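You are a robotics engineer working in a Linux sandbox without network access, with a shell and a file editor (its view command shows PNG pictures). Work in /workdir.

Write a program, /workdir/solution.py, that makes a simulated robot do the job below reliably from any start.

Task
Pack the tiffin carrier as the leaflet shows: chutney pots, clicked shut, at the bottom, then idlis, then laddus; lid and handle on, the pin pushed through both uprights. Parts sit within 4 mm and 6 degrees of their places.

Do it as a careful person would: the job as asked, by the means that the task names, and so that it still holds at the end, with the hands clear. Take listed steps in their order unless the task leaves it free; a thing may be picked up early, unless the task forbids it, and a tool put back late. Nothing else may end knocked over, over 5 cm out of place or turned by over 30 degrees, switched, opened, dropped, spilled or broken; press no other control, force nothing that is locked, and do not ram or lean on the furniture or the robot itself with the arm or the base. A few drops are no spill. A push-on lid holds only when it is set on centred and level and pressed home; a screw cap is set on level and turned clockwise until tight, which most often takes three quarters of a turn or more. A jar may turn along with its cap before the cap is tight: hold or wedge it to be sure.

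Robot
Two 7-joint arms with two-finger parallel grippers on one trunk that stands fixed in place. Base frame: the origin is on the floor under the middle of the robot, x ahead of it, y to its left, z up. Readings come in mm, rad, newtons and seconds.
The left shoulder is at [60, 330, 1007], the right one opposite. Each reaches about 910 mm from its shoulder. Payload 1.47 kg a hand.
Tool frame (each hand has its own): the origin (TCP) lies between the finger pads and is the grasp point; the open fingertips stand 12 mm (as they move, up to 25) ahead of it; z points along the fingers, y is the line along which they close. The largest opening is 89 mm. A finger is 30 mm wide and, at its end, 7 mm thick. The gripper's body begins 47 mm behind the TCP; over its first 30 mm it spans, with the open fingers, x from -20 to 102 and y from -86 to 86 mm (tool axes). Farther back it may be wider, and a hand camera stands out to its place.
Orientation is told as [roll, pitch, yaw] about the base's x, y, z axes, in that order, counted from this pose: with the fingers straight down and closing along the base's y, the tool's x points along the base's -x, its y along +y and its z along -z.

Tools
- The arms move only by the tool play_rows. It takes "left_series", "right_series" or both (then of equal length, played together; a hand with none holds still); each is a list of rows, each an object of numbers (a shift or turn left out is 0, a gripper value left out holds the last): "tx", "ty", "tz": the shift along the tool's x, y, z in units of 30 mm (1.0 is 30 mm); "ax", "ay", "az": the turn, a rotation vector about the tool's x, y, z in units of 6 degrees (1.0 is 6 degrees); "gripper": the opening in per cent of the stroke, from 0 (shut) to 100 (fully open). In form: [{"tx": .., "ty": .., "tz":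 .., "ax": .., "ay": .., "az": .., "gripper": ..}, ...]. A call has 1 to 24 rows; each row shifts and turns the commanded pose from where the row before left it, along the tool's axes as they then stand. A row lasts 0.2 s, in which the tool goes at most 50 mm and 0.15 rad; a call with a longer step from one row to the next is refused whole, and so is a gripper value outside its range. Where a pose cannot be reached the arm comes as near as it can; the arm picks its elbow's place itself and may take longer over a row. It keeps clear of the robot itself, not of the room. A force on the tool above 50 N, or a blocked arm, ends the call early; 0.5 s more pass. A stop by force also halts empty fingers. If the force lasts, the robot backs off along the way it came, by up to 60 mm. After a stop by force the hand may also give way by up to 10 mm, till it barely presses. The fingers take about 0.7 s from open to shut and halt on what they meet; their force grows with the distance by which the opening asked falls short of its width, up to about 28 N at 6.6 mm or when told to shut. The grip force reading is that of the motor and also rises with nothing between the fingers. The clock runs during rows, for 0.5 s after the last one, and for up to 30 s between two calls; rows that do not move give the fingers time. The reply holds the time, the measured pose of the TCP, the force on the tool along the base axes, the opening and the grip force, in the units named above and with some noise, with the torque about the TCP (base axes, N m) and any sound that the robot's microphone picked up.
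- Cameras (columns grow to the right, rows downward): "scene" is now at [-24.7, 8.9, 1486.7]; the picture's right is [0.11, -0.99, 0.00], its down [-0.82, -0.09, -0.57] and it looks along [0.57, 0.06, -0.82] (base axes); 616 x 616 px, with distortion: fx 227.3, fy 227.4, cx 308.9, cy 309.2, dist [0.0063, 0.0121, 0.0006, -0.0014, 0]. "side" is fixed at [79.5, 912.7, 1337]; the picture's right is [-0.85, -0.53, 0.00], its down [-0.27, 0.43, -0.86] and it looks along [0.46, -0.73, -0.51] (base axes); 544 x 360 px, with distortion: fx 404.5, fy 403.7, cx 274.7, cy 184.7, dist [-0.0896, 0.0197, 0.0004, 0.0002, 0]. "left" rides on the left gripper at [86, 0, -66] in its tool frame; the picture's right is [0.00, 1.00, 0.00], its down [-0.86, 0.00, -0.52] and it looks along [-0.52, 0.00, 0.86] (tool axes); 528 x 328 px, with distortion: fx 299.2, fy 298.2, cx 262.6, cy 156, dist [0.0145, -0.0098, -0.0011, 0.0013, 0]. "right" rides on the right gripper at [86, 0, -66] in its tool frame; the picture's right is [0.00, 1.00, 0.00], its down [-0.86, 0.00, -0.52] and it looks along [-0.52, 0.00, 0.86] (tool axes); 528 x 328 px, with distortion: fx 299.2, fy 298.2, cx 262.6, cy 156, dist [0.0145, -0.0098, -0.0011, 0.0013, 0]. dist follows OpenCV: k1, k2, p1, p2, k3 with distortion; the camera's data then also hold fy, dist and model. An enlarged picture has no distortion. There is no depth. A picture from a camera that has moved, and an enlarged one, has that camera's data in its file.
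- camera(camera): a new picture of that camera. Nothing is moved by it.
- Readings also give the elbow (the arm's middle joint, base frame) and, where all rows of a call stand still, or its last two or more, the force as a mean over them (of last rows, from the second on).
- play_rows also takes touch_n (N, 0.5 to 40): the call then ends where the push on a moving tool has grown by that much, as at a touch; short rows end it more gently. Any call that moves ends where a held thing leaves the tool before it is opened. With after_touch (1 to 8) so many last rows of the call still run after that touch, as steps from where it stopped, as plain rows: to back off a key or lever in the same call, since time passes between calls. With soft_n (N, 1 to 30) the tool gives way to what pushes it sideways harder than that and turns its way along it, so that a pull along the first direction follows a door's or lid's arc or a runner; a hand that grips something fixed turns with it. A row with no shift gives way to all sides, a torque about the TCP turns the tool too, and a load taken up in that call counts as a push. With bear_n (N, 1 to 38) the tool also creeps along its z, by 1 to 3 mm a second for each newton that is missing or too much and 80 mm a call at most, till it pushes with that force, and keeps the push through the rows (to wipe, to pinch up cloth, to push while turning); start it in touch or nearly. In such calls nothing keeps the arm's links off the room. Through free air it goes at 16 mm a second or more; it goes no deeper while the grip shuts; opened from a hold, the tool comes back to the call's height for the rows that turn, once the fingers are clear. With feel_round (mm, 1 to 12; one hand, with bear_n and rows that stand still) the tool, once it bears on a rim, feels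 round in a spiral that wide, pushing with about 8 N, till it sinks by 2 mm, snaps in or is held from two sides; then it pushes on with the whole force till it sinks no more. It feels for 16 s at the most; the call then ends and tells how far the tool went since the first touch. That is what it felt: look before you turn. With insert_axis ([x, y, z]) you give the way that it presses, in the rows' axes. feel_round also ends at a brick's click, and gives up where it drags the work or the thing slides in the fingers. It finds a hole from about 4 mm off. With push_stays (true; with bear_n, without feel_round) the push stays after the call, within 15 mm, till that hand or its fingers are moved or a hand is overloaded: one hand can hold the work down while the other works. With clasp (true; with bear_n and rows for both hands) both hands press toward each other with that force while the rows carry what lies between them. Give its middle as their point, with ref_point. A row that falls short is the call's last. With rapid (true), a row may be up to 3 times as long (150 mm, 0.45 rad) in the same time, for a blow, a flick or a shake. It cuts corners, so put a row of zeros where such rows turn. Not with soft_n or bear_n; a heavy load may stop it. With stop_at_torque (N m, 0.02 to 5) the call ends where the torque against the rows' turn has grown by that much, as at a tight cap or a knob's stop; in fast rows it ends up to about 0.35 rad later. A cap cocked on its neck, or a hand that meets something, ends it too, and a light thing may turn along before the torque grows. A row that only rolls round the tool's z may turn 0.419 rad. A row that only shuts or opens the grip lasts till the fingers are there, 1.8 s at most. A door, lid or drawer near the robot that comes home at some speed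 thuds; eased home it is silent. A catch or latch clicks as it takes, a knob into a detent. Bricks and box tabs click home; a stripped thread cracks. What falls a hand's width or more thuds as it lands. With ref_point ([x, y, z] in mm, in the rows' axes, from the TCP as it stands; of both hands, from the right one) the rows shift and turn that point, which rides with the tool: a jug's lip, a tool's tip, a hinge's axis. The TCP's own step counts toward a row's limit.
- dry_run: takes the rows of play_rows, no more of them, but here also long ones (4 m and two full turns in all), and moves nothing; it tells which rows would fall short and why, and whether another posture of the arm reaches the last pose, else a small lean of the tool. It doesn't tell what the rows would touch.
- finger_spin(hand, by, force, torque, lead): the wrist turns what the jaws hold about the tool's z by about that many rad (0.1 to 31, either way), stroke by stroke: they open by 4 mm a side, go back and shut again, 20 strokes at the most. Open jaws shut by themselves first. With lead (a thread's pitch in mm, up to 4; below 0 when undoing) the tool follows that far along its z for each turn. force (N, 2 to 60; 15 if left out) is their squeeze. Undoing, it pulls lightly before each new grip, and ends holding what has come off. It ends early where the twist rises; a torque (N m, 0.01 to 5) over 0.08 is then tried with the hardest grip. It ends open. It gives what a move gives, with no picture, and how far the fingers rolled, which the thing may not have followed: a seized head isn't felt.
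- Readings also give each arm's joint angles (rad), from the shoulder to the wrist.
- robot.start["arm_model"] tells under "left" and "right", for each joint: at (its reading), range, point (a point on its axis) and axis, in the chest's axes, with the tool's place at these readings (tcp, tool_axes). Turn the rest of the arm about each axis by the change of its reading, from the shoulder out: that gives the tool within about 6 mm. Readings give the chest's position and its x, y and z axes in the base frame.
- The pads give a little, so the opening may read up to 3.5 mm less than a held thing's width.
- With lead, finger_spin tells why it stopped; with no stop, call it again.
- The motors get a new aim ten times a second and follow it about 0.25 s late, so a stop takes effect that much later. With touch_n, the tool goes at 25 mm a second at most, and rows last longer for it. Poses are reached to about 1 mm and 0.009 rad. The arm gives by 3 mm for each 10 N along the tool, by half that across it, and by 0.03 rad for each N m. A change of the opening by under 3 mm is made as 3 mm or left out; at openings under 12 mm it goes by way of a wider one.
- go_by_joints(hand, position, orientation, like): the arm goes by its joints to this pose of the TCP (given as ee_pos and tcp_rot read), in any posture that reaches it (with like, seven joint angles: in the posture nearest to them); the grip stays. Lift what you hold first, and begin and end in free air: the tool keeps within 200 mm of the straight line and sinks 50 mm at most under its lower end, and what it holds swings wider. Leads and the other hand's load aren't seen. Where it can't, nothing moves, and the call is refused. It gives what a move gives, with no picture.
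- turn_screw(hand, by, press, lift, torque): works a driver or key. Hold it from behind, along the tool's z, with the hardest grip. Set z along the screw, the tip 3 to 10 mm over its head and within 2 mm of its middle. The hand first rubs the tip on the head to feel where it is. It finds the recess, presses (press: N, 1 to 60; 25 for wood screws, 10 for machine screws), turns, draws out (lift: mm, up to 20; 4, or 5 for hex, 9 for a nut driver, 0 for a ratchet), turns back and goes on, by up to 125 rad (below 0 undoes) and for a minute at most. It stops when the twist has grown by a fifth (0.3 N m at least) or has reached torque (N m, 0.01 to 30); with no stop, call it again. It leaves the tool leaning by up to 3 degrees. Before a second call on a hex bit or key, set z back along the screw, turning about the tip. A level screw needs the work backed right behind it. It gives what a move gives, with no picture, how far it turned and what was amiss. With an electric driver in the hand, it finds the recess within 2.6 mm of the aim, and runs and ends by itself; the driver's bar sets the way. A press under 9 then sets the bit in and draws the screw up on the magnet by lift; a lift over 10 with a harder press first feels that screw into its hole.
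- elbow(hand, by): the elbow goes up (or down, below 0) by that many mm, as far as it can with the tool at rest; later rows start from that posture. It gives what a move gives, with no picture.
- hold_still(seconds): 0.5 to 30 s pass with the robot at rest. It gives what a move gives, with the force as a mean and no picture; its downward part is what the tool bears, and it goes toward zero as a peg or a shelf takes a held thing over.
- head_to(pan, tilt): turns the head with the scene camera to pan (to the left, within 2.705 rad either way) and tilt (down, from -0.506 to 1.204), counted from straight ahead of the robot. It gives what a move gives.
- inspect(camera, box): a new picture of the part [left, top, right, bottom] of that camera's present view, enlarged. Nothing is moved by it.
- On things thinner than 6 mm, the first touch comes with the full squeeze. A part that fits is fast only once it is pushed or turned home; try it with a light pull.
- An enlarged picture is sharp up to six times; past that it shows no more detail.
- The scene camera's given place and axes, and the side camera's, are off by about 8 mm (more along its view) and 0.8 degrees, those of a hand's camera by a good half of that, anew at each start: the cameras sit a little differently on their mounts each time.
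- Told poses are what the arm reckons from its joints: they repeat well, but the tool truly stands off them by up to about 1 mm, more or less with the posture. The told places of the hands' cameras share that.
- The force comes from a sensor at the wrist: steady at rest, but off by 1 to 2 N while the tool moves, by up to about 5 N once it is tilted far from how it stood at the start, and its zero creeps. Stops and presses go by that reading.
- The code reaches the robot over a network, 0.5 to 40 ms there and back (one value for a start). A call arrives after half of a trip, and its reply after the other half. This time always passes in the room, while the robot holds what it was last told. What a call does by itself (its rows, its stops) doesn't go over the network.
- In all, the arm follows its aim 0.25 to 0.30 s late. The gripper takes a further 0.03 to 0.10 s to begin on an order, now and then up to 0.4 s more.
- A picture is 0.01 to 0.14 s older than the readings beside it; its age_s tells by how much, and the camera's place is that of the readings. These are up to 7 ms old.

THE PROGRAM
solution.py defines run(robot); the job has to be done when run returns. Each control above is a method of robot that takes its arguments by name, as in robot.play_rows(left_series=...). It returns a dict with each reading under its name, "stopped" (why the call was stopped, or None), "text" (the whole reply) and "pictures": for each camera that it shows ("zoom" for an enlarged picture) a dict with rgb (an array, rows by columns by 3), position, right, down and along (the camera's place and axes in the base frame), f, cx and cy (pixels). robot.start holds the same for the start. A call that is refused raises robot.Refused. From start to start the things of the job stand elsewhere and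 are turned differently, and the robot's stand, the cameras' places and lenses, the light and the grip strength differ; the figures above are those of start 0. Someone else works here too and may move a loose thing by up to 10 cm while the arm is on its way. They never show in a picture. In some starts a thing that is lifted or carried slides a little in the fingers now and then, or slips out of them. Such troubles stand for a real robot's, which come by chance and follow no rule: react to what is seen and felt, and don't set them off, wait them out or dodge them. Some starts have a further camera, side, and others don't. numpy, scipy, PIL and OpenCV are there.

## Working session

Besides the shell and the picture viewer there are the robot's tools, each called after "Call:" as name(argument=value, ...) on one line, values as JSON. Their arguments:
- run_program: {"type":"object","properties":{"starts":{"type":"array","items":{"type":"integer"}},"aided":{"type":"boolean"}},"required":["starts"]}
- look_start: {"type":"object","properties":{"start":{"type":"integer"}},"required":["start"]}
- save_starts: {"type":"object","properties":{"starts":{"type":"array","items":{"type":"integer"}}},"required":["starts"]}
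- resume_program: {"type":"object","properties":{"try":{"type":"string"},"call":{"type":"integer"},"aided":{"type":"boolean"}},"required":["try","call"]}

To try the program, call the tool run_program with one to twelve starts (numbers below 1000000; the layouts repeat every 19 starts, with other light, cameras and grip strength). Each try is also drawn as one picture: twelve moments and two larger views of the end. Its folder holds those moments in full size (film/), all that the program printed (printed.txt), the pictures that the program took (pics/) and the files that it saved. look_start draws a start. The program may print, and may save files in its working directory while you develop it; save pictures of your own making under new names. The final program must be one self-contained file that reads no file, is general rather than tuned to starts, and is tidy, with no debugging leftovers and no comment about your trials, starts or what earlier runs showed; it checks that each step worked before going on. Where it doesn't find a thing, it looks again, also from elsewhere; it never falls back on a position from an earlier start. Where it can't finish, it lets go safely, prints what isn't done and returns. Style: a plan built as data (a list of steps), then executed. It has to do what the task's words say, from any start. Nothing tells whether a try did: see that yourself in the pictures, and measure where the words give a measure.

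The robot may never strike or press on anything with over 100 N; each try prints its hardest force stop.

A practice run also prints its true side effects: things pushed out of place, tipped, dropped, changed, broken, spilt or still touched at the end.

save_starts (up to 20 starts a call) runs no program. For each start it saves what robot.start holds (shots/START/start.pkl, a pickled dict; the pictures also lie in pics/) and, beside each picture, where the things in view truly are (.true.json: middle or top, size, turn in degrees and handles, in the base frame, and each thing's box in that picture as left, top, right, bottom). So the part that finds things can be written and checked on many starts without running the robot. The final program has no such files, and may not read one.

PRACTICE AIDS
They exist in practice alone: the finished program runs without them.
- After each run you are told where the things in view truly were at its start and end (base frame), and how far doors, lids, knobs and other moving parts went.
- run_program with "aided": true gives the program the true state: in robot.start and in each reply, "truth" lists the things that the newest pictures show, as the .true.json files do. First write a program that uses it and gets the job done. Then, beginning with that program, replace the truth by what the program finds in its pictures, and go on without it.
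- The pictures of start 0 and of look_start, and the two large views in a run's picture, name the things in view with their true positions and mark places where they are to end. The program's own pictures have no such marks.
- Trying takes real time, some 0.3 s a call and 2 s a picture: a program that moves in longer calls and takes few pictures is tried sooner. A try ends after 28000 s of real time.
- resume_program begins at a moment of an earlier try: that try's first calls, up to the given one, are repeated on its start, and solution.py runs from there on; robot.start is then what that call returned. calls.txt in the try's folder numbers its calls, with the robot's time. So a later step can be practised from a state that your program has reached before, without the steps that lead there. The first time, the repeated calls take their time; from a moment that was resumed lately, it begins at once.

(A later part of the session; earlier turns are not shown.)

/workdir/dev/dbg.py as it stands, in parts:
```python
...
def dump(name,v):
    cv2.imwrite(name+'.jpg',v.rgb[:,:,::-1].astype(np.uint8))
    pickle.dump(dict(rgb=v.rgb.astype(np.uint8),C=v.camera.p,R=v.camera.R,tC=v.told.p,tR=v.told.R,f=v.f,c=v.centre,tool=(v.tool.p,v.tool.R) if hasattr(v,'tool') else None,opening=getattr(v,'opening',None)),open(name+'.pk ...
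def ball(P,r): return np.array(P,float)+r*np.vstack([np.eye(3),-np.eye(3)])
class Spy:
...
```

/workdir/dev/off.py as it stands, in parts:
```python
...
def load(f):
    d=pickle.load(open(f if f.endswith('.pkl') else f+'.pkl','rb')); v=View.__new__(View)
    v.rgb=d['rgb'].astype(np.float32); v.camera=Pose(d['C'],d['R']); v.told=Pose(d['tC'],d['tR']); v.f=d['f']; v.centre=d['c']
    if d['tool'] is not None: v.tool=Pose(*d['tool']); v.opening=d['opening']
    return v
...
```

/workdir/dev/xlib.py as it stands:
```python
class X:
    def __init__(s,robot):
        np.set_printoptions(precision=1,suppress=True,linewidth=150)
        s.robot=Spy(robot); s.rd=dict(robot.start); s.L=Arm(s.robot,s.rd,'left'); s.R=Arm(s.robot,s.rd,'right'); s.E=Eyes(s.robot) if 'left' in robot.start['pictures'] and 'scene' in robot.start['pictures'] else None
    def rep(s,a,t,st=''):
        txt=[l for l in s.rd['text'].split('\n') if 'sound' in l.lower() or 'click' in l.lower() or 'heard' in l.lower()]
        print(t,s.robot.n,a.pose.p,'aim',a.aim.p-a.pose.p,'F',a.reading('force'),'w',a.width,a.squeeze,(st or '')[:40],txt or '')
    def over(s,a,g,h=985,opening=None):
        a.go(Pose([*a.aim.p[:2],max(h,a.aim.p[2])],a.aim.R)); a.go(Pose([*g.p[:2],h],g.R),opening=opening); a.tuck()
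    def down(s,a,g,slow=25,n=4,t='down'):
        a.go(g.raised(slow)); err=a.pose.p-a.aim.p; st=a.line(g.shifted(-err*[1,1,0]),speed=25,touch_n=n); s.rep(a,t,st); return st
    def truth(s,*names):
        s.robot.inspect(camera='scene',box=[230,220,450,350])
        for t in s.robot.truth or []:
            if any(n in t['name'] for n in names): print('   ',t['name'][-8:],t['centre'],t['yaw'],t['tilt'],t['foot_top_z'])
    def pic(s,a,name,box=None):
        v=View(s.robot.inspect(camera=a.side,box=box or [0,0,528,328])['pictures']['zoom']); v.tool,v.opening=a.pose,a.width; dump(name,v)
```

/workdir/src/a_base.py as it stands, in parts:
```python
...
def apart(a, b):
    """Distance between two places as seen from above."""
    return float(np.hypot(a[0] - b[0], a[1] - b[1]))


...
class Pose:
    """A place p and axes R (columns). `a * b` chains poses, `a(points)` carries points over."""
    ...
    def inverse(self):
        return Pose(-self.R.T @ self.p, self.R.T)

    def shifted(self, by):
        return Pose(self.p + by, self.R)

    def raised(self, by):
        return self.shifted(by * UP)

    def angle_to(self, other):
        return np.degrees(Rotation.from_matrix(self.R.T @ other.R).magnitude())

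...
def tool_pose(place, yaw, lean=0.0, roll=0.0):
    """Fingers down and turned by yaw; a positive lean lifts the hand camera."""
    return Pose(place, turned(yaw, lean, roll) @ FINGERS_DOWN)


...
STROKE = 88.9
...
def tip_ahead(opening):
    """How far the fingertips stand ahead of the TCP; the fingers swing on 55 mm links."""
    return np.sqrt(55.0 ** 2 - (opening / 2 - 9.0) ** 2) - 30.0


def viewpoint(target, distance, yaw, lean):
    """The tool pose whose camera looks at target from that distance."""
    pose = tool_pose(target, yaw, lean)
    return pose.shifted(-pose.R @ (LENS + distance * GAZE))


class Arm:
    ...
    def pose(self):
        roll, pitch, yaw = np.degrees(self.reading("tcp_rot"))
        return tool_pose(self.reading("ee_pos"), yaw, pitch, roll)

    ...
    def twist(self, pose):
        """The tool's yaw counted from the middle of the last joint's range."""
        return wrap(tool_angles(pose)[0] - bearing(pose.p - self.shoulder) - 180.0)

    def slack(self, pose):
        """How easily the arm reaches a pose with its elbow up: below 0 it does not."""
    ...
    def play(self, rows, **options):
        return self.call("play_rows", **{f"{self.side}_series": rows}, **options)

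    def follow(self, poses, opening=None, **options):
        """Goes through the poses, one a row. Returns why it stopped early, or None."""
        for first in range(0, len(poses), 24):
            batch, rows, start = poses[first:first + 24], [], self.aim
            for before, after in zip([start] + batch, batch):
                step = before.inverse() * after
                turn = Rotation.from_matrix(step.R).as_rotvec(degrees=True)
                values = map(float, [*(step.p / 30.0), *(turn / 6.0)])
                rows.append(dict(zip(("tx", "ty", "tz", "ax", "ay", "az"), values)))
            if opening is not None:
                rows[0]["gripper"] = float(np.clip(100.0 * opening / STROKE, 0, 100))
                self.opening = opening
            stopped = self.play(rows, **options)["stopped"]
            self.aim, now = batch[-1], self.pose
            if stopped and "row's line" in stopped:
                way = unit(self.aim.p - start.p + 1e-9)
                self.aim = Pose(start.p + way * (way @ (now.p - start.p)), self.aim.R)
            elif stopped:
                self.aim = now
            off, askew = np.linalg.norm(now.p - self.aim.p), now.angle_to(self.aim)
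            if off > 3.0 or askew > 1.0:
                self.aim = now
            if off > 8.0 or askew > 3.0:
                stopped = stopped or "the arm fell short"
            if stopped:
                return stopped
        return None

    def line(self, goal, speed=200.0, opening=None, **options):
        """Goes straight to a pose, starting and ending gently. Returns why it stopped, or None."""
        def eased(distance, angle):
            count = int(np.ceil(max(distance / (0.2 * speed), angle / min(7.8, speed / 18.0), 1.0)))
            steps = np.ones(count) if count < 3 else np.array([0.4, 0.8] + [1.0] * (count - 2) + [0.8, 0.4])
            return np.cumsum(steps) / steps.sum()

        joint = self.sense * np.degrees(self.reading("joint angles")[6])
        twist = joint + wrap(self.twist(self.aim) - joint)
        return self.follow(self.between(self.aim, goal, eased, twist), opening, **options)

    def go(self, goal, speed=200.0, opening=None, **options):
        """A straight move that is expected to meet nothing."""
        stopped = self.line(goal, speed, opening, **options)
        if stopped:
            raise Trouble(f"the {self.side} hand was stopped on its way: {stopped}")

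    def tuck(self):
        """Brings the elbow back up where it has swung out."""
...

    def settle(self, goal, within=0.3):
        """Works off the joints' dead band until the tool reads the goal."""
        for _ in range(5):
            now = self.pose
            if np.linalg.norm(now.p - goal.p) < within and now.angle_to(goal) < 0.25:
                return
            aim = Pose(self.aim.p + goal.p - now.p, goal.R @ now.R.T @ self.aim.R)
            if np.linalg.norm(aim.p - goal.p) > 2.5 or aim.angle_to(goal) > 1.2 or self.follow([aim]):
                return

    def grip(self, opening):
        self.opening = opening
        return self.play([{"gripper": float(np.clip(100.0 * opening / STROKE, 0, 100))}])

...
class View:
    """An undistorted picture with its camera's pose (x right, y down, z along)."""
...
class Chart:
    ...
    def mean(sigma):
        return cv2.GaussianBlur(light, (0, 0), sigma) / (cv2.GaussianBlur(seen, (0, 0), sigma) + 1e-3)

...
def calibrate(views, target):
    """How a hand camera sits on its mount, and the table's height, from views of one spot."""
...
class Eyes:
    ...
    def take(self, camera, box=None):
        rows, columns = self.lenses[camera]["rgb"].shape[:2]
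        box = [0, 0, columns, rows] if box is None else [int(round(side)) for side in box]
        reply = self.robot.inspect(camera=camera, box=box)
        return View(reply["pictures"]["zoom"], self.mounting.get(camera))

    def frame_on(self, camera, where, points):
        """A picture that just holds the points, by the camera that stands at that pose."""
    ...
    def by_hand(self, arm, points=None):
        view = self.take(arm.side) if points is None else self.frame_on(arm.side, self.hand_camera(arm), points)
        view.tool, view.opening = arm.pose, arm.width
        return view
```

View /tmp/b.png

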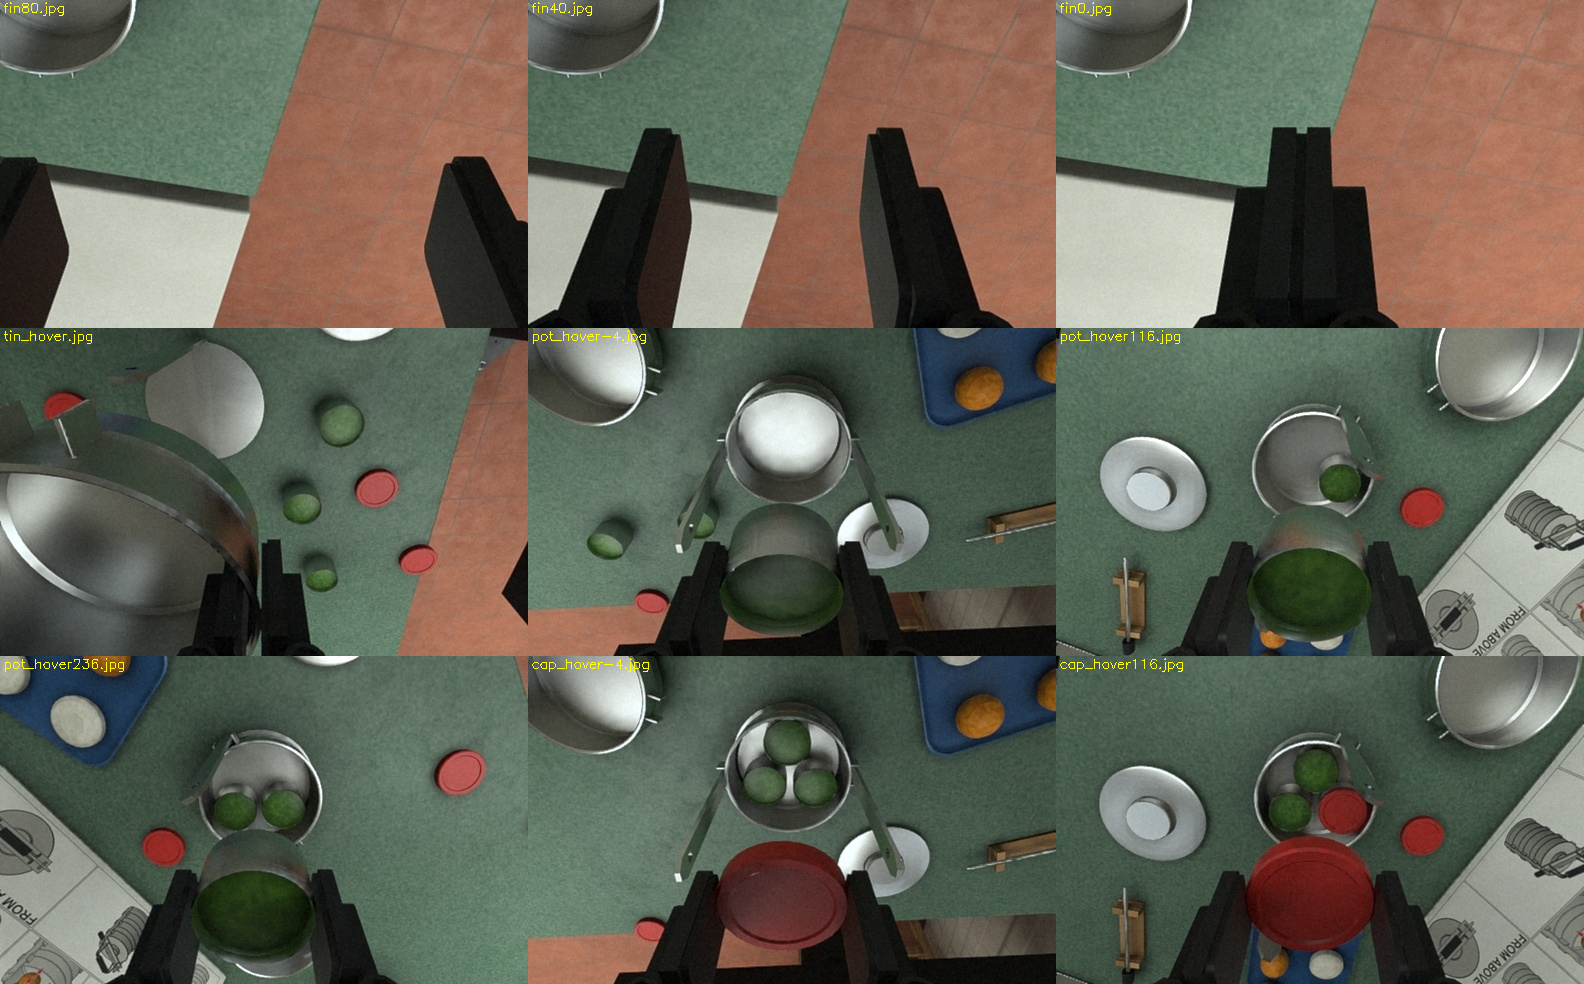

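```bash
cd /workdir; python3 - <<'E'
s=open('/workdir/src/a_base.py').read()
a=s.index('    def follow(self'); b=s.index('    def line(self')
s=s[:a]+'''    def follow(self, poses, opening=None, **options):
        """Goes through the poses, one a row. Returns why it stopped early, or None."""
        for first in range(0, len(poses), 24):
            batch, rows = poses[first:first + 24], []
            for before, after in zip([self.aim] + batch, batch):
                step = before.inverse() * after
                turn = Rotation.from_matrix(step.R).as_rotvec(degrees=True)
                values = map(float, [*(step.p / 30.0), *(turn / 6.0)])
                rows.append(dict(zip(("tx", "ty", "tz", "ax", "ay", "az"), values)))
            if opening is not None:
                rows[0]["gripper"] = float(np.clip(100.0 * opening / STROKE, 0, 100))
                self.opening = opening
            stopped = self.play(rows, **options)["stopped"]
            goal, now = batch[-1], self.pose
            off, askew = np.linalg.norm(now.p - goal.p), now.angle_to(goal)
            drift = Rotation.from_matrix(goal.R.T @ now.R).as_rotvec()
            trust = 1.0 if askew > 1.0 else 0.35
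            self.aim = Pose(now.p, goal.R @ Rotation.from_rotvec(trust * drift).as_matrix())
            if stopped or ((off > 8.0 or askew > 3.0) and "bear_n" not in options):
                return stopped or "the arm fell short"
        return None

'''+s[b:]
a=s.index('    def settle(self'); b=s.index('    def grip(self')
s=s[:a]+s[b:]
open('/workdir/src/a_base.py','w').write(s)
s=open('/workdir/dev/xlib.py').read()
s=s.replace("s.robot=Spy(robot);","full=pickle.load(open('/workdir/shots/0/start.pkl','rb')) if 0 else None; print([k for k in robot.start if k not in ('text',) and not k.startswith(('left_','right_'))]); s.robot=Spy(robot);")
s=s.replace("err=a.pose.p-a.aim.p; st=a.line(g.shifted(-err*[1,1,0]),speed=25,touch_n=n)","st=a.line(g,speed=25,touch_n=n)")
open('/workdir/dev/xlib.py','w').write(s)
E
cat > dev/x8.py <<'E'
def run(robot):
    x=X(robot); L,R=x.L,x.R; F=np.array([633,67,740.])
    for n in (12,18,24,30,36):
        r=L.play([{}]*10,bear_n=n); x.rep(L,f'bear{n}',r['stopped']); print([l for l in r['text'].split('\n') if not l.startswith(('left_','right_','chest','head','t:'))])
    L.aim=L.pose; L.grip(L.width+5); x.over(L,L.aim)
    x.over(L,tool_pose(F-[40,0,0],176,20)); x.pic(L,'done',[180,110,340,210]);
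    P=np.array([663.5,67,740]); g=tool_pose(P+[0,0,36+tip_ahead(0)],176); x.over(L,g,opening=0)
    x.down(L,g,slow=20,n=3)
    for n in (12,18,24,30,36):
        r=L.play([{}]*10,bear_n=n); x.rep(L,f'bear{n}',r['stopped']); print([l for l in r['text'].split('\n') if not l.startswith(('left_','right_','chest','head','t:'))])
    L.aim=L.pose; x.over(L,tool_pose(F-[40,0,0],176,20),opening=80); x.pic(L,'done2',[180,110,340,210]); x.truth('frame','pot')
    L.go(tool_pose([450,300,1100],270)); R.go(tool_pose([450,-150,1000],90),opening=48)
    L.go(viewpoint([450,-150,1100],300,270,-59)); v=View(x.robot.inspect(camera='left',box=[114,60,414,246])['pictures']['zoom'],Pose([4.4,-5.5,1.8])); v.tool=R.pose; dump('back',v)
E
cat src/a_base.py dev/dbg.py dev/xlib.py dev/x8.py > solution.py; sed -n 100,104p runs/010_start0/calls.txt | cut -c1-150
```

```text
100 158.2 s inspect
101 160.2 s play_rows
102 162.3 s play_rows
103 163.1 s play_rows
104 163.8 s play_rows
```

Call:
resume_program(try="010_start0", call=102, aided=true)

```text
start 0: the program crashed; ended at 179 s after 7 calls; force stops 0; side effects: none; picture: runs/011_start0/film.png
truly, at the start (base frame, mm): tiffin carrier frame middle [632.0, 66.0, 830.0], turned -94.0 degrees; tiffin tin middle [727.0, 236.0, 764.0], turned -114.0 degrees; tiffin tin middle [700.0, 453.0, 764.0], turned -94.0 degrees; tiffin tin middle [532.0, 516.0, 764.0], turned 103.0 degrees; green chutney pot middle [510.0, 304.0, 755.0], turned 73.0 degrees; small idli middle [739.0, -88.0, 755.0], turned -74.0 degrees; boondi laddu middle [670.0, -113.0, 761.0], turned -74.0 degrees; green chutney pot middle [536.0, 184.0, 755.0], turned 71.0 degrees; small idli middle [760.0, -162.0, 755.0], turned -74.0 degrees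; boondi laddu middle [690.0, -182.0, 761.0], turned -74.0 degrees; green chutney pot middle [498.0, 87.0, 755.0], turned -150.0 degrees; small idli middle [782.0, -236.0, 755.0], turned -74.0 degrees; boondi laddu middle [710.0, -251.0, 761.0], turned -74.0 degrees; tiffin lid middle [482.0, -44.0, 749.0], turned 0.0 degrees; tiffin handle middle [455.0, -383.0, 769.0], turned -8.0 degrees; tiffin locking pin middle [496.0, -232.0, 756.0], turned -169.0 degrees
truly, at the end (base frame, mm): tiffin carrier frame middle [630.0, 71.0, 830.0], turned -92.0 degrees; tiffin tin middle [727.0, 236.0, 764.0], turned -114.0 degrees; tiffin tin middle [700.0, 453.0, 764.0], turned -94.0 degrees; tiffin tin middle [630.0, 73.0, 768.0], turned 88.0 degrees; green chutney pot middle [614.0, 47.0, 763.0], turned 70.0 degrees; small idli middle [739.0, -88.0, 755.0], turned -74.0 degrees; boondi laddu middle [670.0, -113.0, 761.0], turned -74.0 degrees; green chutney pot middle [619.0, 98.0, 763.0], turned 76.0 degrees; small idli middle [760.0, -162.0, 755.0], turned -74.0 degrees; boondi laddu middle [690.0, -182.0, 761.0], turned -74.0 degrees; green chutney pot middle [660.0, 70.0, 763.0], turned -148.0 degrees; small idli middle [782.0, -236.0, 755.0], turned -74.0 degrees; boondi laddu middle [710.0, -251.0, 761.0], turned -74.0 degrees; tiffin lid middle [482.0, -44.0, 749.0], turned 0.0 degrees; tiffin handle middle [455.0, -383.0, 769.0], turned -8.0 degrees; tiffin locking pin middle [496.0, -232.0, 756.0], turned -169.0 degrees
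['stopped', 't', "left joints allow a turn about the tool's z of", 'chest position', 'chest axes', 'head pan, tilt', 'stopped in row 8 (left hand)', 'truth', 'pictures', 'arm_model']
bear12 1 [622.8  88.4 799.6] aim [-1.6  0.6  0.5] F [-2.7  0.9 11.6] w 49.9 27.9  
["left joints allow a turn about the tool's z of: [5.934, -1.047]"]
bear18 2 [623.5  88.3 797.6] aim [-2.3  0.7  2.5] F [-3.4  1.1 18.3] w 49.9 27.9  ['heard: snap']
["left joints allow a turn about the tool's z of: [5.934, -1.047]", 'heard: snap']
bear24 3 [624.   88.6 792.2] aim [-2.8  0.4  7.9] F [-4.1  0.1 22.4] w 49.9 27.6  
["left joints allow a turn about the tool's z of: [5.934, -1.047]"]
bear30 4 [625.   89.8 773.8] aim [-3.8 -0.8 26.3] F [-1.9 -0.8 24.7] w 49.2 26.2  
["left joints allow a turn about the tool's z of: [5.934, -1.047]"]
bear36 5 [625.7  90.  772.8] aim [-4.5 -1.  27.3] F [-7.8  1.5 36.4] w 49.2 25.8  
["left joints allow a turn about the tool's z of: [5.934, -1.047]"]
Traceback (most recent call last):
  File "solution.py", line 459, in run
    L.aim=L.pose; L.grip(L.width+5); x.over(L,L.aim)
                                     ~~~~~~^^^^^^^^^
  File "solution.py", line 446, in over
    a.go(Pose([*a.aim.p[:2],max(h,a.aim.p[2])],a.aim.R)); a.go(Pose([*g.p[:2],h],g.R),opening=opening); a.tuck()
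    ~~~~^^^^^^^^^^^^^^^^^^^^^^^^^^^^^^^^^^^^^^^^^^^^^^^^
  File "solution.py", line 230, in go
    raise Trouble(f"the {self.side} hand was stopped on its way: {stopped}")
<run_path>.Trouble: the left hand was stopped on its way: the arm fell short
```

```bash
cd /workdir; python3 - <<'E'
import pickle,numpy as np
for i in range(19):
    s=pickle.load(open(f'shots/{i}/start.pkl','rb'))
    print(i,s['left_ee_pos'],np.degrees(s['left_tcp_rot']).round(),s['right_ee_pos'],np.degrees(s['right_tcp_rot']).round(),np.degrees(s['right_joint angles']).round(),s['head pan, tilt'],round(s['pictures']['scene']['f']),round(s['pictures']['left']['f']),s['pictures']['left']['rgb'].shape,s['pictures']['scene']['rgb'].shape)
E
```

```text
0 [403.0, 226.2, 1065.8] [ 0.  0. -0.] [375.4, -576.0, 1172.5] [ 0.  0. -0.] [-36. -12.  -2.  95.  -0.  97. 142.] [0.113, 0.963] 227 299 (328, 528, 3) (616, 616, 3)
1 [387.7, 253.4, 1075.3] [ 0. -0.  0.] [380.0, -734.5, 1063.4] [ 0. -0.  0.] [-48.   7.  -4.  92.   1.  80. 128.] [0.175, 0.761] 276 299 (328, 528, 3) (616, 616, 3)
2 [375.7, 269.7, 1097.5] [ 0. -0. -0.] [459.7, -52.2, 1001.6] [-0.  0.  0.] [  30.    2.    5.  109.   -0.   69. -145.] [0.246, 0.84] 256 299 (328, 528, 3) (616, 616, 3)
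3 [447.8, 292.1, 1003.6] [0. 0. 0.] [490.9, -92.2, 1010.4] [0. 0. 0.] [  14.    3.   15.  106.   -1.   71. -151.] [0.307, 1.026] 238 299 (328, 528, 3) (616, 616, 3)
4 [472.2, 250.3, 1003.1] [ 0. -0.  0.] [424.7, -183.6, 1011.1] [0. 0. 0.] [  82.  -28.  -50.  125.  -22.   74. -139.] [-0.021, 0.735] 271 299 (328, 528, 3) (616, 616, 3)
5 [428.6, 174.2, 1031.4] [0. 0. 0.] [434.3, -160.3, 1023.9] [0. 0. 0.] [  83.  -22.  -50.  121.  -17.   74. -141.] [0.113, 0.878] 311 299 (328, 528, 3) (616, 616, 3)
6 [425.8, 181.2, 1042.6] [0. 0. 0.] [435.7, -155.7, 1013.1] [0. 0. 0.] [  83.  -21.  -51.  122.  -17.   72. -141.] [0.129, 0.97] 268 299 (328, 528, 3) (616, 616, 3)
7 [400.0, 231.7, 1062.9] [0. 0. 0.] [382.7, -82.9, 1092.3] [0. 0. 0.] [  45.  -14.   -6.  111.   -1.   83. -141.] [0.195, 0.934] 265 299 (328, 528, 3) (616, 616, 3)
8 [380.4, 263.6, 1103.6] [0. 0. 0.] [389.4, -557.3, 1185.9] [-0.  0.  0.] [-41. -11.   5.  92.   1.  99. 144.] [0.262, 0.887] 260 299 (328, 528, 3) (616, 616, 3)
9 [471.5, 251.2, 1004.0] [ 0. -0.  0.] [355.9, -164.8, 1102.6] [0. 0. 0.] [  64.  -30.  -25.  120.  -12.   88. -138.] [0.19, 0.862] 248 299 (328, 528, 3) (616, 616, 3)
10 [408.5, 217.4, 1093.3] [ 0. -0. -0.] [493.5, -203.2, 994.0] [-0.  0.  0.] [ 104.  -28.  -76.  116.  -29.   74. -141.] [0.134, 0.703] 245 299 (328, 528, 3) (616, 616, 3)
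11 [423.7, 185.3, 1076.9] [0. 0. 0.] [417.8, -199.4, 1087.0] [0. 0. 0.] [  81.  -30.  -46.  115.  -21.   87. -140.] [0.108, 0.887] 236 299 (328, 528, 3) (616, 616, 3)
12 [425.6, 182.0, 1061.8] [0. 0. 0.] [426.8, -179.3, 1005.6] [0. 0. 0.] [  82.  -26.  -51.  126.  -21.   73. -139.] [0.164, 0.867] 300 299 (328, 528, 3) (616, 616, 3)
13 [451.7, 315.2, 1031.0] [0. 0. 0.] [500.6, -94.4, 1040.3] [ 0.  0. -0.] [   7.    4.   22.  100.   -1.   76. -151.] [0.178, 0.948] 279 299 (328, 528, 3) (616, 616, 3)
14 [371.5, 276.0, 1079.2] [0. 0. 0.] [460.4, -50.0, 994.4] [0. 0. 0.] [  27.    3.    8.  109.   -0.   68. -145.] [0.213, 0.935] 280 299 (328, 528, 3) (616, 616, 3)
15 [488.0, 126.5, 1028.3] [0. 0. 0.] [590.4, -258.0, 997.4] [0. 0. 0.] [ -55.   40.   85.   95.  -40.   83. -145.] [-0.002, 0.899] 309 299 (328, 528, 3) (616, 616, 3)
16 [483.1, 229.4, 995.8] [-0. -0.  0.] [379.3, -572.0, 1186.1] [0. 0. 0.] [-44. -11.   6.  92.   1.  99. 142.] [0.077, 0.876] 302 299 (328, 528, 3) (616, 616, 3)
17 [404.8, 224.5, 1042.8] [0. 0. 0.] [461.3, -243.6, 1005.3] [-0. -0. -0.] [  90.  -35.  -63.  122.  -32.   78. -141.] [0.096, 0.918] 312 299 (328, 528, 3) (616, 616, 3)
18 [391.4, 246.8, 1091.8] [0. 0. 0.] [429.6, -171.7, 1034.7] [0. 0. 0.] [  82.  -25.  -50.  120.  -19.   77. -140.] [0.148, 0.817] 239 299 (328, 528, 3) (616, 616, 3)
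```

```bash
cd /workdir; sed -i 's/full=pickle.load.*; s.robot=Spy(robot);/s.robot=Spy(robot);/' dev/xlib.py; cat > dev/x9.py <<'E'
def run(robot):
    x=X(robot); L,R,E=x.L,x.R,x.E; robot=x.robot; rng=np.random.default_rng(int(abs(L.pose.p[0]*10)))
    for a in (R,L):
        if abs(a.pose.p[1])>450: a.grip(30); a.go(Pose([*a.aim.p[:2],1200],a.aim.R))
        a.go(tool_pose([380,np.sign(a.shoulder[1])*340,1200],120 if a.twist(a.pose)<0 else 240),opening=60); a.tuck()
    r=robot.head_to(pan=0.1,tilt=0.95); where=View(r['pictures']['scene']).camera if 'scene' in r['pictures'] else E.take('scene').camera
    print(list(r['pictures'])); things={}
    for k,(y0,y1) in enumerate(((-640,-160),(-220,300),(240,740))):
        P=np.array([[a,b,740] for a in (220,880) for b in (y0,y1)]); v=E.frame_on('scene',where,P); dump(f'head{k}',v); print(v.f)
        for t in robot.truth: things[tuple(t['centre'])]=t
    things=list(things.values()); pickle.dump(things,open('truth.pkl','wb'))
    tx=np.mean([t['centre'][0] for t in things])-60
    for a,T in ((L,[tx,300,740]),(R,[tx,-170,740])):
        vs=[]; order=[(60,0,380),(60,20,370),(180,20,370),(180,-5,420),(300,20,370),(300,0,380)]
        for yaw,lean,d in order if a.twist(a.pose)<0 else order[::-1]:
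            a.go(viewpoint(T,d,yaw,lean)); a.tuck(); vs.append(E.take(a.side,[44,0,484,273])); dump(f'cal_{a.side}_{len(vs)}',vs[-1])
            if len(vs)==3:
                robot.hold_still(seconds=0.5); dump(f'again_{a.side}',E.take(a.side,[44,0,484,273]))
            if len(vs)==4: x.pic(a,f'fin_{a.side}',[114,140,414,328])
        m,z=calibrate(vs,T); E.mounting[a.side]=m; print('CAL',m.p,Rotation.from_matrix(m.R).as_rotvec(degrees=True).round(2).tolist(),round(z,1))
        a.grip(80)
        for name,r in ((('tin',80),('pot',60),('frame',0)) if a is L else (('idli',70),('lid',80),('handle',95),('pin',115))):
            t=[t for t in things if name in t['name'].split()]; t=min(t,key=lambda t:apart(t['centre'],a.shoulder)); c=np.array(t['centre'])
            for _ in range(50):
                yaw=rng.uniform(70,290)
                if name=='handle': yaw=t['yaw']+180*rng.integers(2)
                if name=='pin': yaw=t['yaw']+90+180*rng.integers(2)
                if name=='frame': yaw=t['yaw']+90+180*rng.integers(2)
                g=viewpoint(c,290,yaw,22) if name=='frame' else tool_pose([*c[:2],c[2]+150],yaw,rng.uniform(0,10))
                fr=[t for t in things if 'frame' in t['name']][0]['centre']
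                if apart(g.p,fr)<200: g.p[2]=max(g.p[2],960)
                if a.slack(g)>10 and min(g.p[1],g([110,0,0])[1]+60)>-380: break
            else: continue
            x.over(a,g,h=max(960,g.p[2])); a.go(g)
            dump(name,E.by_hand(a,ball(c,r or 100)))
        a.go(a.aim.raised(max(0,960-a.aim.p[2]))); a.go(Pose([380,np.sign(a.shoulder[1])*340,1200],tool_pose([0,0,0],np.clip(a.twist(a.pose),-120,120)+180).R))
E
cat src/a_base.py dev/dbg.py dev/xlib.py dev/x9.py > solution.py
```

```text
(no output)
```

Call:
run_program(starts=[20,22,23,27], aided=true)

```text
start 20: the program crashed; ended at 25 s after 19 calls; force stops 0; side effects: none; picture: runs/012_start20/film.png
truly, at the start (base frame, mm): tiffin carrier frame middle [677.0, 117.0, 830.0], turned 176.0 degrees; tiffin tin middle [738.0, 301.0, 764.0], turned 12.0 degrees; tiffin tin middle [786.0, 507.0, 764.0], turned -108.0 degrees; tiffin tin middle [521.0, 490.0, 764.0], turned 101.0 degrees; green chutney pot middle [598.0, 315.0, 755.0], turned -78.0 degrees; small idli middle [771.0, -42.0, 755.0], turned -82.0 degrees; boondi laddu middle [699.0, -57.0, 761.0], turned -82.0 degrees; green chutney pot middle [615.0, 233.0, 755.0], turned -58.0 degrees; small idli middle [781.0, -118.0, 755.0], turned -82.0 degrees; boondi laddu middle [709.0, -128.0, 761.0], turned -82.0 degrees; green chutney pot middle [544.0, 116.0, 755.0], turned 3.0 degrees; small idli middle [792.0, -194.0, 755.0], turned -82.0 degrees; boondi laddu middle [719.0, -199.0, 761.0], turned -82.0 degrees; tiffin lid middle [505.0, 9.0, 749.0], turned -96.0 degrees; tiffin handle middle [568.0, -283.0, 769.0], turned 106.0 degrees; tiffin locking pin middle [468.0, -177.0, 756.0], turned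 168.0 degrees
truly, at the end (base frame, mm): tiffin carrier frame middle [677.0, 117.0, 830.0], turned 176.0 degrees; tiffin tin middle [738.0, 301.0, 764.0], turned 12.0 degrees; tiffin tin middle [786.0, 507.0, 764.0], turned -108.0 degrees; tiffin tin middle [521.0, 490.0, 764.0], turned 101.0 degrees; green chutney pot middle [598.0, 315.0, 755.0], turned -78.0 degrees; small idli middle [771.0, -42.0, 755.0], turned -82.0 degrees; boondi laddu middle [699.0, -57.0, 761.0], turned -82.0 degrees; green chutney pot middle [615.0, 233.0, 755.0], turned -58.0 degrees; small idli middle [781.0, -118.0, 755.0], turned -82.0 degrees; boondi laddu middle [709.0, -128.0, 761.0], turned -82.0 degrees; green chutney pot middle [544.0, 116.0, 755.0], turned 3.0 degrees; small idli middle [792.0, -194.0, 755.0], turned -82.0 degrees; boondi laddu middle [719.0, -199.0, 761.0], turned -82.0 degrees; tiffin lid middle [505.0, 9.0, 749.0], turned -96.0 degrees; tiffin handle middle [568.0, -283.0, 769.0], turned 106.0 degrees; tiffin locking pin middle [468.0, -177.0, 756.0], turned 168.0 degrees
[]
866.9
896.9
805.8
Traceback (most recent call last):
  File "solution.py", line 470, in run
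    a.go(viewpoint(T,d,yaw,lean)); a.tuck(); vs.append(E.take(a.side,[44,0,484,273])); dump(f'cal_{a.side}_{len(vs)}',vs[-1])
    ~~~~^^^^^^^^^^^^^^^^^^^^^^^^^
  File "solution.py", line 230, in go
    raise Trouble(f"the {self.side} hand was stopped on its way: {stopped}")
<run_path>.Trouble: the left hand was stopped on its way: the arm fell short

start 22: the program ran to its end; ended at 96 s after 76 calls; force stops 0; side effects: none; picture: runs/012_start22/film.png
truly, at the start (base frame, mm): tiffin carrier frame middle [492.0, 125.0, 830.0], turned 2.0 degrees; tiffin tin middle [547.0, 267.0, 764.0], turned 176.0 degrees; tiffin tin middle [653.0, 436.0, 764.0], turned 179.0 degrees; tiffin tin middle [321.0, 561.0, 764.0], turned -38.0 degrees; green chutney pot middle [495.0, 396.0, 755.0], turned -41.0 degrees; small idli middle [622.0, -32.0, 755.0], turned -86.0 degrees; boondi laddu middle [549.0, -42.0, 761.0], turned -86.0 degrees; green chutney pot middle [424.0, 307.0, 755.0], turned -98.0 degrees; small idli middle [627.0, -109.0, 755.0], turned -86.0 degrees; boondi laddu middle [554.0, -114.0, 761.0], turned -86.0 degrees; green chutney pot middle [340.0, 186.0, 755.0], turned 51.0 degrees; small idli middle [632.0, -186.0, 755.0], turned -86.0 degrees; boondi laddu middle [559.0, -186.0, 761.0], turned -86.0 degrees; tiffin lid middle [349.0, 2.0, 749.0], turned -3.0 degrees; tiffin handle middle [507.0, -293.0, 769.0], turned 177.0 degrees; tiffin locking pin middle [246.0, -133.0, 756.0], turned 176.0 degrees
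truly, at the end (base frame, mm): tiffin carrier frame middle [492.0, 125.0, 830.0], turned 2.0 degrees; tiffin tin middle [547.0, 267.0, 764.0], turned 176.0 degrees; tiffin tin middle [653.0, 436.0, 764.0], turned 179.0 degrees; tiffin tin middle [321.0, 561.0, 764.0], turned -38.0 degrees; green chutney pot middle [495.0, 396.0, 755.0], turned -41.0 degrees; small idli middle [622.0, -32.0, 755.0], turned -86.0 degrees; boondi laddu middle [549.0, -42.0, 761.0], turned -86.0 degrees; green chutney pot middle [424.0, 307.0, 755.0], turned -98.0 degrees; small idli middle [627.0, -109.0, 755.0], turned -86.0 degrees; boondi laddu middle [554.0, -114.0, 761.0], turned -86.0 degrees; green chutney pot middle [340.0, 186.0, 755.0], turned 51.0 degrees; small idli middle [632.0, -186.0, 755.0], turned -86.0 degrees; boondi laddu middle [559.0, -186.0, 761.0], turned -86.0 degrees; tiffin lid middle [349.0, 2.0, 749.0], turned -3.0 degrees; tiffin handle middle [507.0, -293.0, 769.0], turned 177.0 degrees; tiffin locking pin middle [246.0, -133.0, 756.0], turned 176.0 degrees
[]
868.4
898.3
805.5
CAL [ 2.2  3.5 -0.8] [-0.02, 0.08, -0.42] 739.3
CAL [ 0.5 -0.5 -7.8] [0.12, -0.16, -0.69] 739.1

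start 23: the program crashed; ended at 22 s after 17 calls; force stops 0; side effects: none; picture: runs/012_start23/film.png
truly, at the start (base frame, mm): tiffin carrier frame middle [704.0, 22.0, 830.0], turned 153.0 degrees; tiffin tin middle [731.0, 223.0, 764.0], turned 93.0 degrees; tiffin tin middle [729.0, 453.0, 764.0], turned 3.0 degrees; tiffin tin middle [541.0, 356.0, 764.0], turned -155.0 degrees; green chutney pot middle [619.0, 231.0, 755.0], turned -86.0 degrees; small idli middle [718.0, -120.0, 755.0], turned -91.0 degrees; boondi laddu middle [645.0, -123.0, 761.0], turned -91.0 degrees; green chutney pot middle [572.0, 135.0, 755.0], turned -83.0 degrees; small idli middle [716.0, -197.0, 755.0], turned -91.0 degrees; boondi laddu middle [643.0, -195.0, 761.0], turned -91.0 degrees; green chutney pot middle [576.0, 48.0, 755.0], turned -84.0 degrees; small idli middle [715.0, -274.0, 755.0], turned -91.0 degrees; boondi laddu middle [642.0, -267.0, 761.0], turned -91.0 degrees; tiffin lid middle [473.0, -81.0, 749.0], turned -37.0 degrees; tiffin handle middle [640.0, -422.0, 769.0], turned 42.0 degrees; tiffin locking pin middle [495.0, -282.0, 756.0], turned -167.0 degrees
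truly, at the end (base frame, mm): tiffin carrier frame middle [704.0, 22.0, 830.0], turned 153.0 degrees; tiffin tin middle [731.0, 223.0, 764.0], turned 93.0 degrees; tiffin tin middle [729.0, 453.0, 764.0], turned 3.0 degrees; tiffin tin middle [541.0, 356.0, 764.0], turned -155.0 degrees; green chutney pot middle [619.0, 231.0, 755.0], turned -86.0 degrees; small idli middle [718.0, -120.0, 755.0], turned -91.0 degrees; boondi laddu middle [645.0, -123.0, 761.0], turned -91.0 degrees; green chutney pot middle [572.0, 135.0, 755.0], turned -83.0 degrees; small idli middle [716.0, -197.0, 755.0], turned -91.0 degrees; boondi laddu middle [643.0, -195.0, 761.0], turned -91.0 degrees; green chutney pot middle [576.0, 48.0, 755.0], turned -84.0 degrees; small idli middle [715.0, -274.0, 755.0], turned -91.0 degrees; boondi laddu middle [642.0, -267.0, 761.0], turned -91.0 degrees; tiffin lid middle [473.0, -81.0, 749.0], turned -37.0 degrees; tiffin handle middle [640.0, -422.0, 769.0], turned 42.0 degrees; tiffin locking pin middle [495.0, -282.0, 756.0], turned -167.0 degrees
[]
868.5
896.7
808.5
Traceback (most recent call last):
  File "solution.py", line 470, in run
    a.go(viewpoint(T,d,yaw,lean)); a.tuck(); vs.append(E.take(a.side,[44,0,484,273])); dump(f'cal_{a.side}_{len(vs)}',vs[-1])
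    ~~~~^^^^^^^^^^^^^^^^^^^^^^^^^
  File "solution.py", line 230, in go
    raise Trouble(f"the {self.side} hand was stopped on its way: {stopped}")
<run_path>.Trouble: the left hand was stopped on its way: the arm fell short

start 27: the program crashed; ended at 21 s after 16 calls; force stops 0; side effects: none; picture: runs/012_start27/film.png
truly, at the start (base frame, mm): tiffin carrier frame middle [732.0, 138.0, 830.0], turned 107.0 degrees; tiffin tin middle [674.0, 302.0, 764.0], turned -90.0 degrees; tiffin tin middle [774.0, 513.0, 764.0], turned -84.0 degrees; tiffin tin middle [492.0, 507.0, 764.0], turned -163.0 degrees; green chutney pot middle [547.0, 240.0, 755.0], turned 83.0 degrees; small idli middle [777.0, -42.0, 755.0], turned -93.0 degrees; boondi laddu middle [704.0, -43.0, 761.0], turned -93.0 degrees; green chutney pot middle [476.0, 217.0, 755.0], turned -96.0 degrees; small idli middle [773.0, -119.0, 755.0], turned -93.0 degrees; boondi laddu middle [700.0, -115.0, 761.0], turned -93.0 degrees; green chutney pot middle [559.0, 44.0, 755.0], turned -163.0 degrees; small idli middle [769.0, -196.0, 755.0], turned -93.0 degrees; boondi laddu middle [696.0, -187.0, 761.0], turned -93.0 degrees; tiffin lid middle [539.0, -70.0, 749.0], turned -93.0 degrees; tiffin handle middle [600.0, -234.0, 769.0], turned -98.0 degrees; tiffin locking pin middle [417.0, -104.0, 756.0], turned 169.0 degrees
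truly, at the end (base frame, mm): tiffin carrier frame middle [732.0, 138.0, 830.0], turned 107.0 degrees; tiffin tin middle [674.0, 302.0, 764.0], turned -90.0 degrees; tiffin tin middle [774.0, 513.0, 764.0], turned -84.0 degrees; tiffin tin middle [492.0, 507.0, 764.0], turned -163.0 degrees; green chutney pot middle [547.0, 240.0, 755.0], turned 83.0 degrees; small idli middle [777.0, -42.0, 755.0], turned -93.0 degrees; boondi laddu middle [704.0, -43.0, 761.0], turned -93.0 degrees; green chutney pot middle [476.0, 217.0, 755.0], turned -96.0 degrees; small idli middle [773.0, -119.0, 755.0], turned -93.0 degrees; boondi laddu middle [700.0, -115.0, 761.0], turned -93.0 degrees; green chutney pot middle [559.0, 44.0, 755.0], turned -163.0 degrees; small idli middle [769.0, -196.0, 755.0], turned -93.0 degrees; boondi laddu middle [696.0, -187.0, 761.0], turned -93.0 degrees; tiffin lid middle [539.0, -70.0, 749.0], turned -93.0 degrees; tiffin handle middle [600.0, -234.0, 769.0], turned -98.0 degrees; tiffin locking pin middle [417.0, -104.0, 756.0], turned 169.0 degrees
[]
865.8
890.0
804.8
Traceback (most recent call last):
  File "solution.py", line 470, in run
    a.go(viewpoint(T,d,yaw,lean)); a.tuck(); vs.append(E.take(a.side,[44,0,484,273])); dump(f'cal_{a.side}_{len(vs)}',vs[-1])
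    ~~~~^^^^^^^^^^^^^^^^^^^^^^^^^
  File "solution.py", line 230, in go
    raise Trouble(f"the {self.side} hand was stopped on its way: {stopped}")
<run_path>.Trouble: the left hand was stopped on its way: the arm fell short
```

```bash
cd /workdir; sed -i 's/tx=np.mean(\[t\[.centre.\]\[0\] for t in things\])-60/tx=min(530,np.mean([t["centre"][0] for t in things])-60)/; s/(180,-5,420)/(180,0,390)/' dev/x9.py; sed -i 's/; print(v.f)//; s/print(list(r\[.pictures.\])); //' dev/x9.py; cat src/a_base.py dev/dbg.py dev/xlib.py dev/x9.py > solution.py
```

```text
(no output)
```

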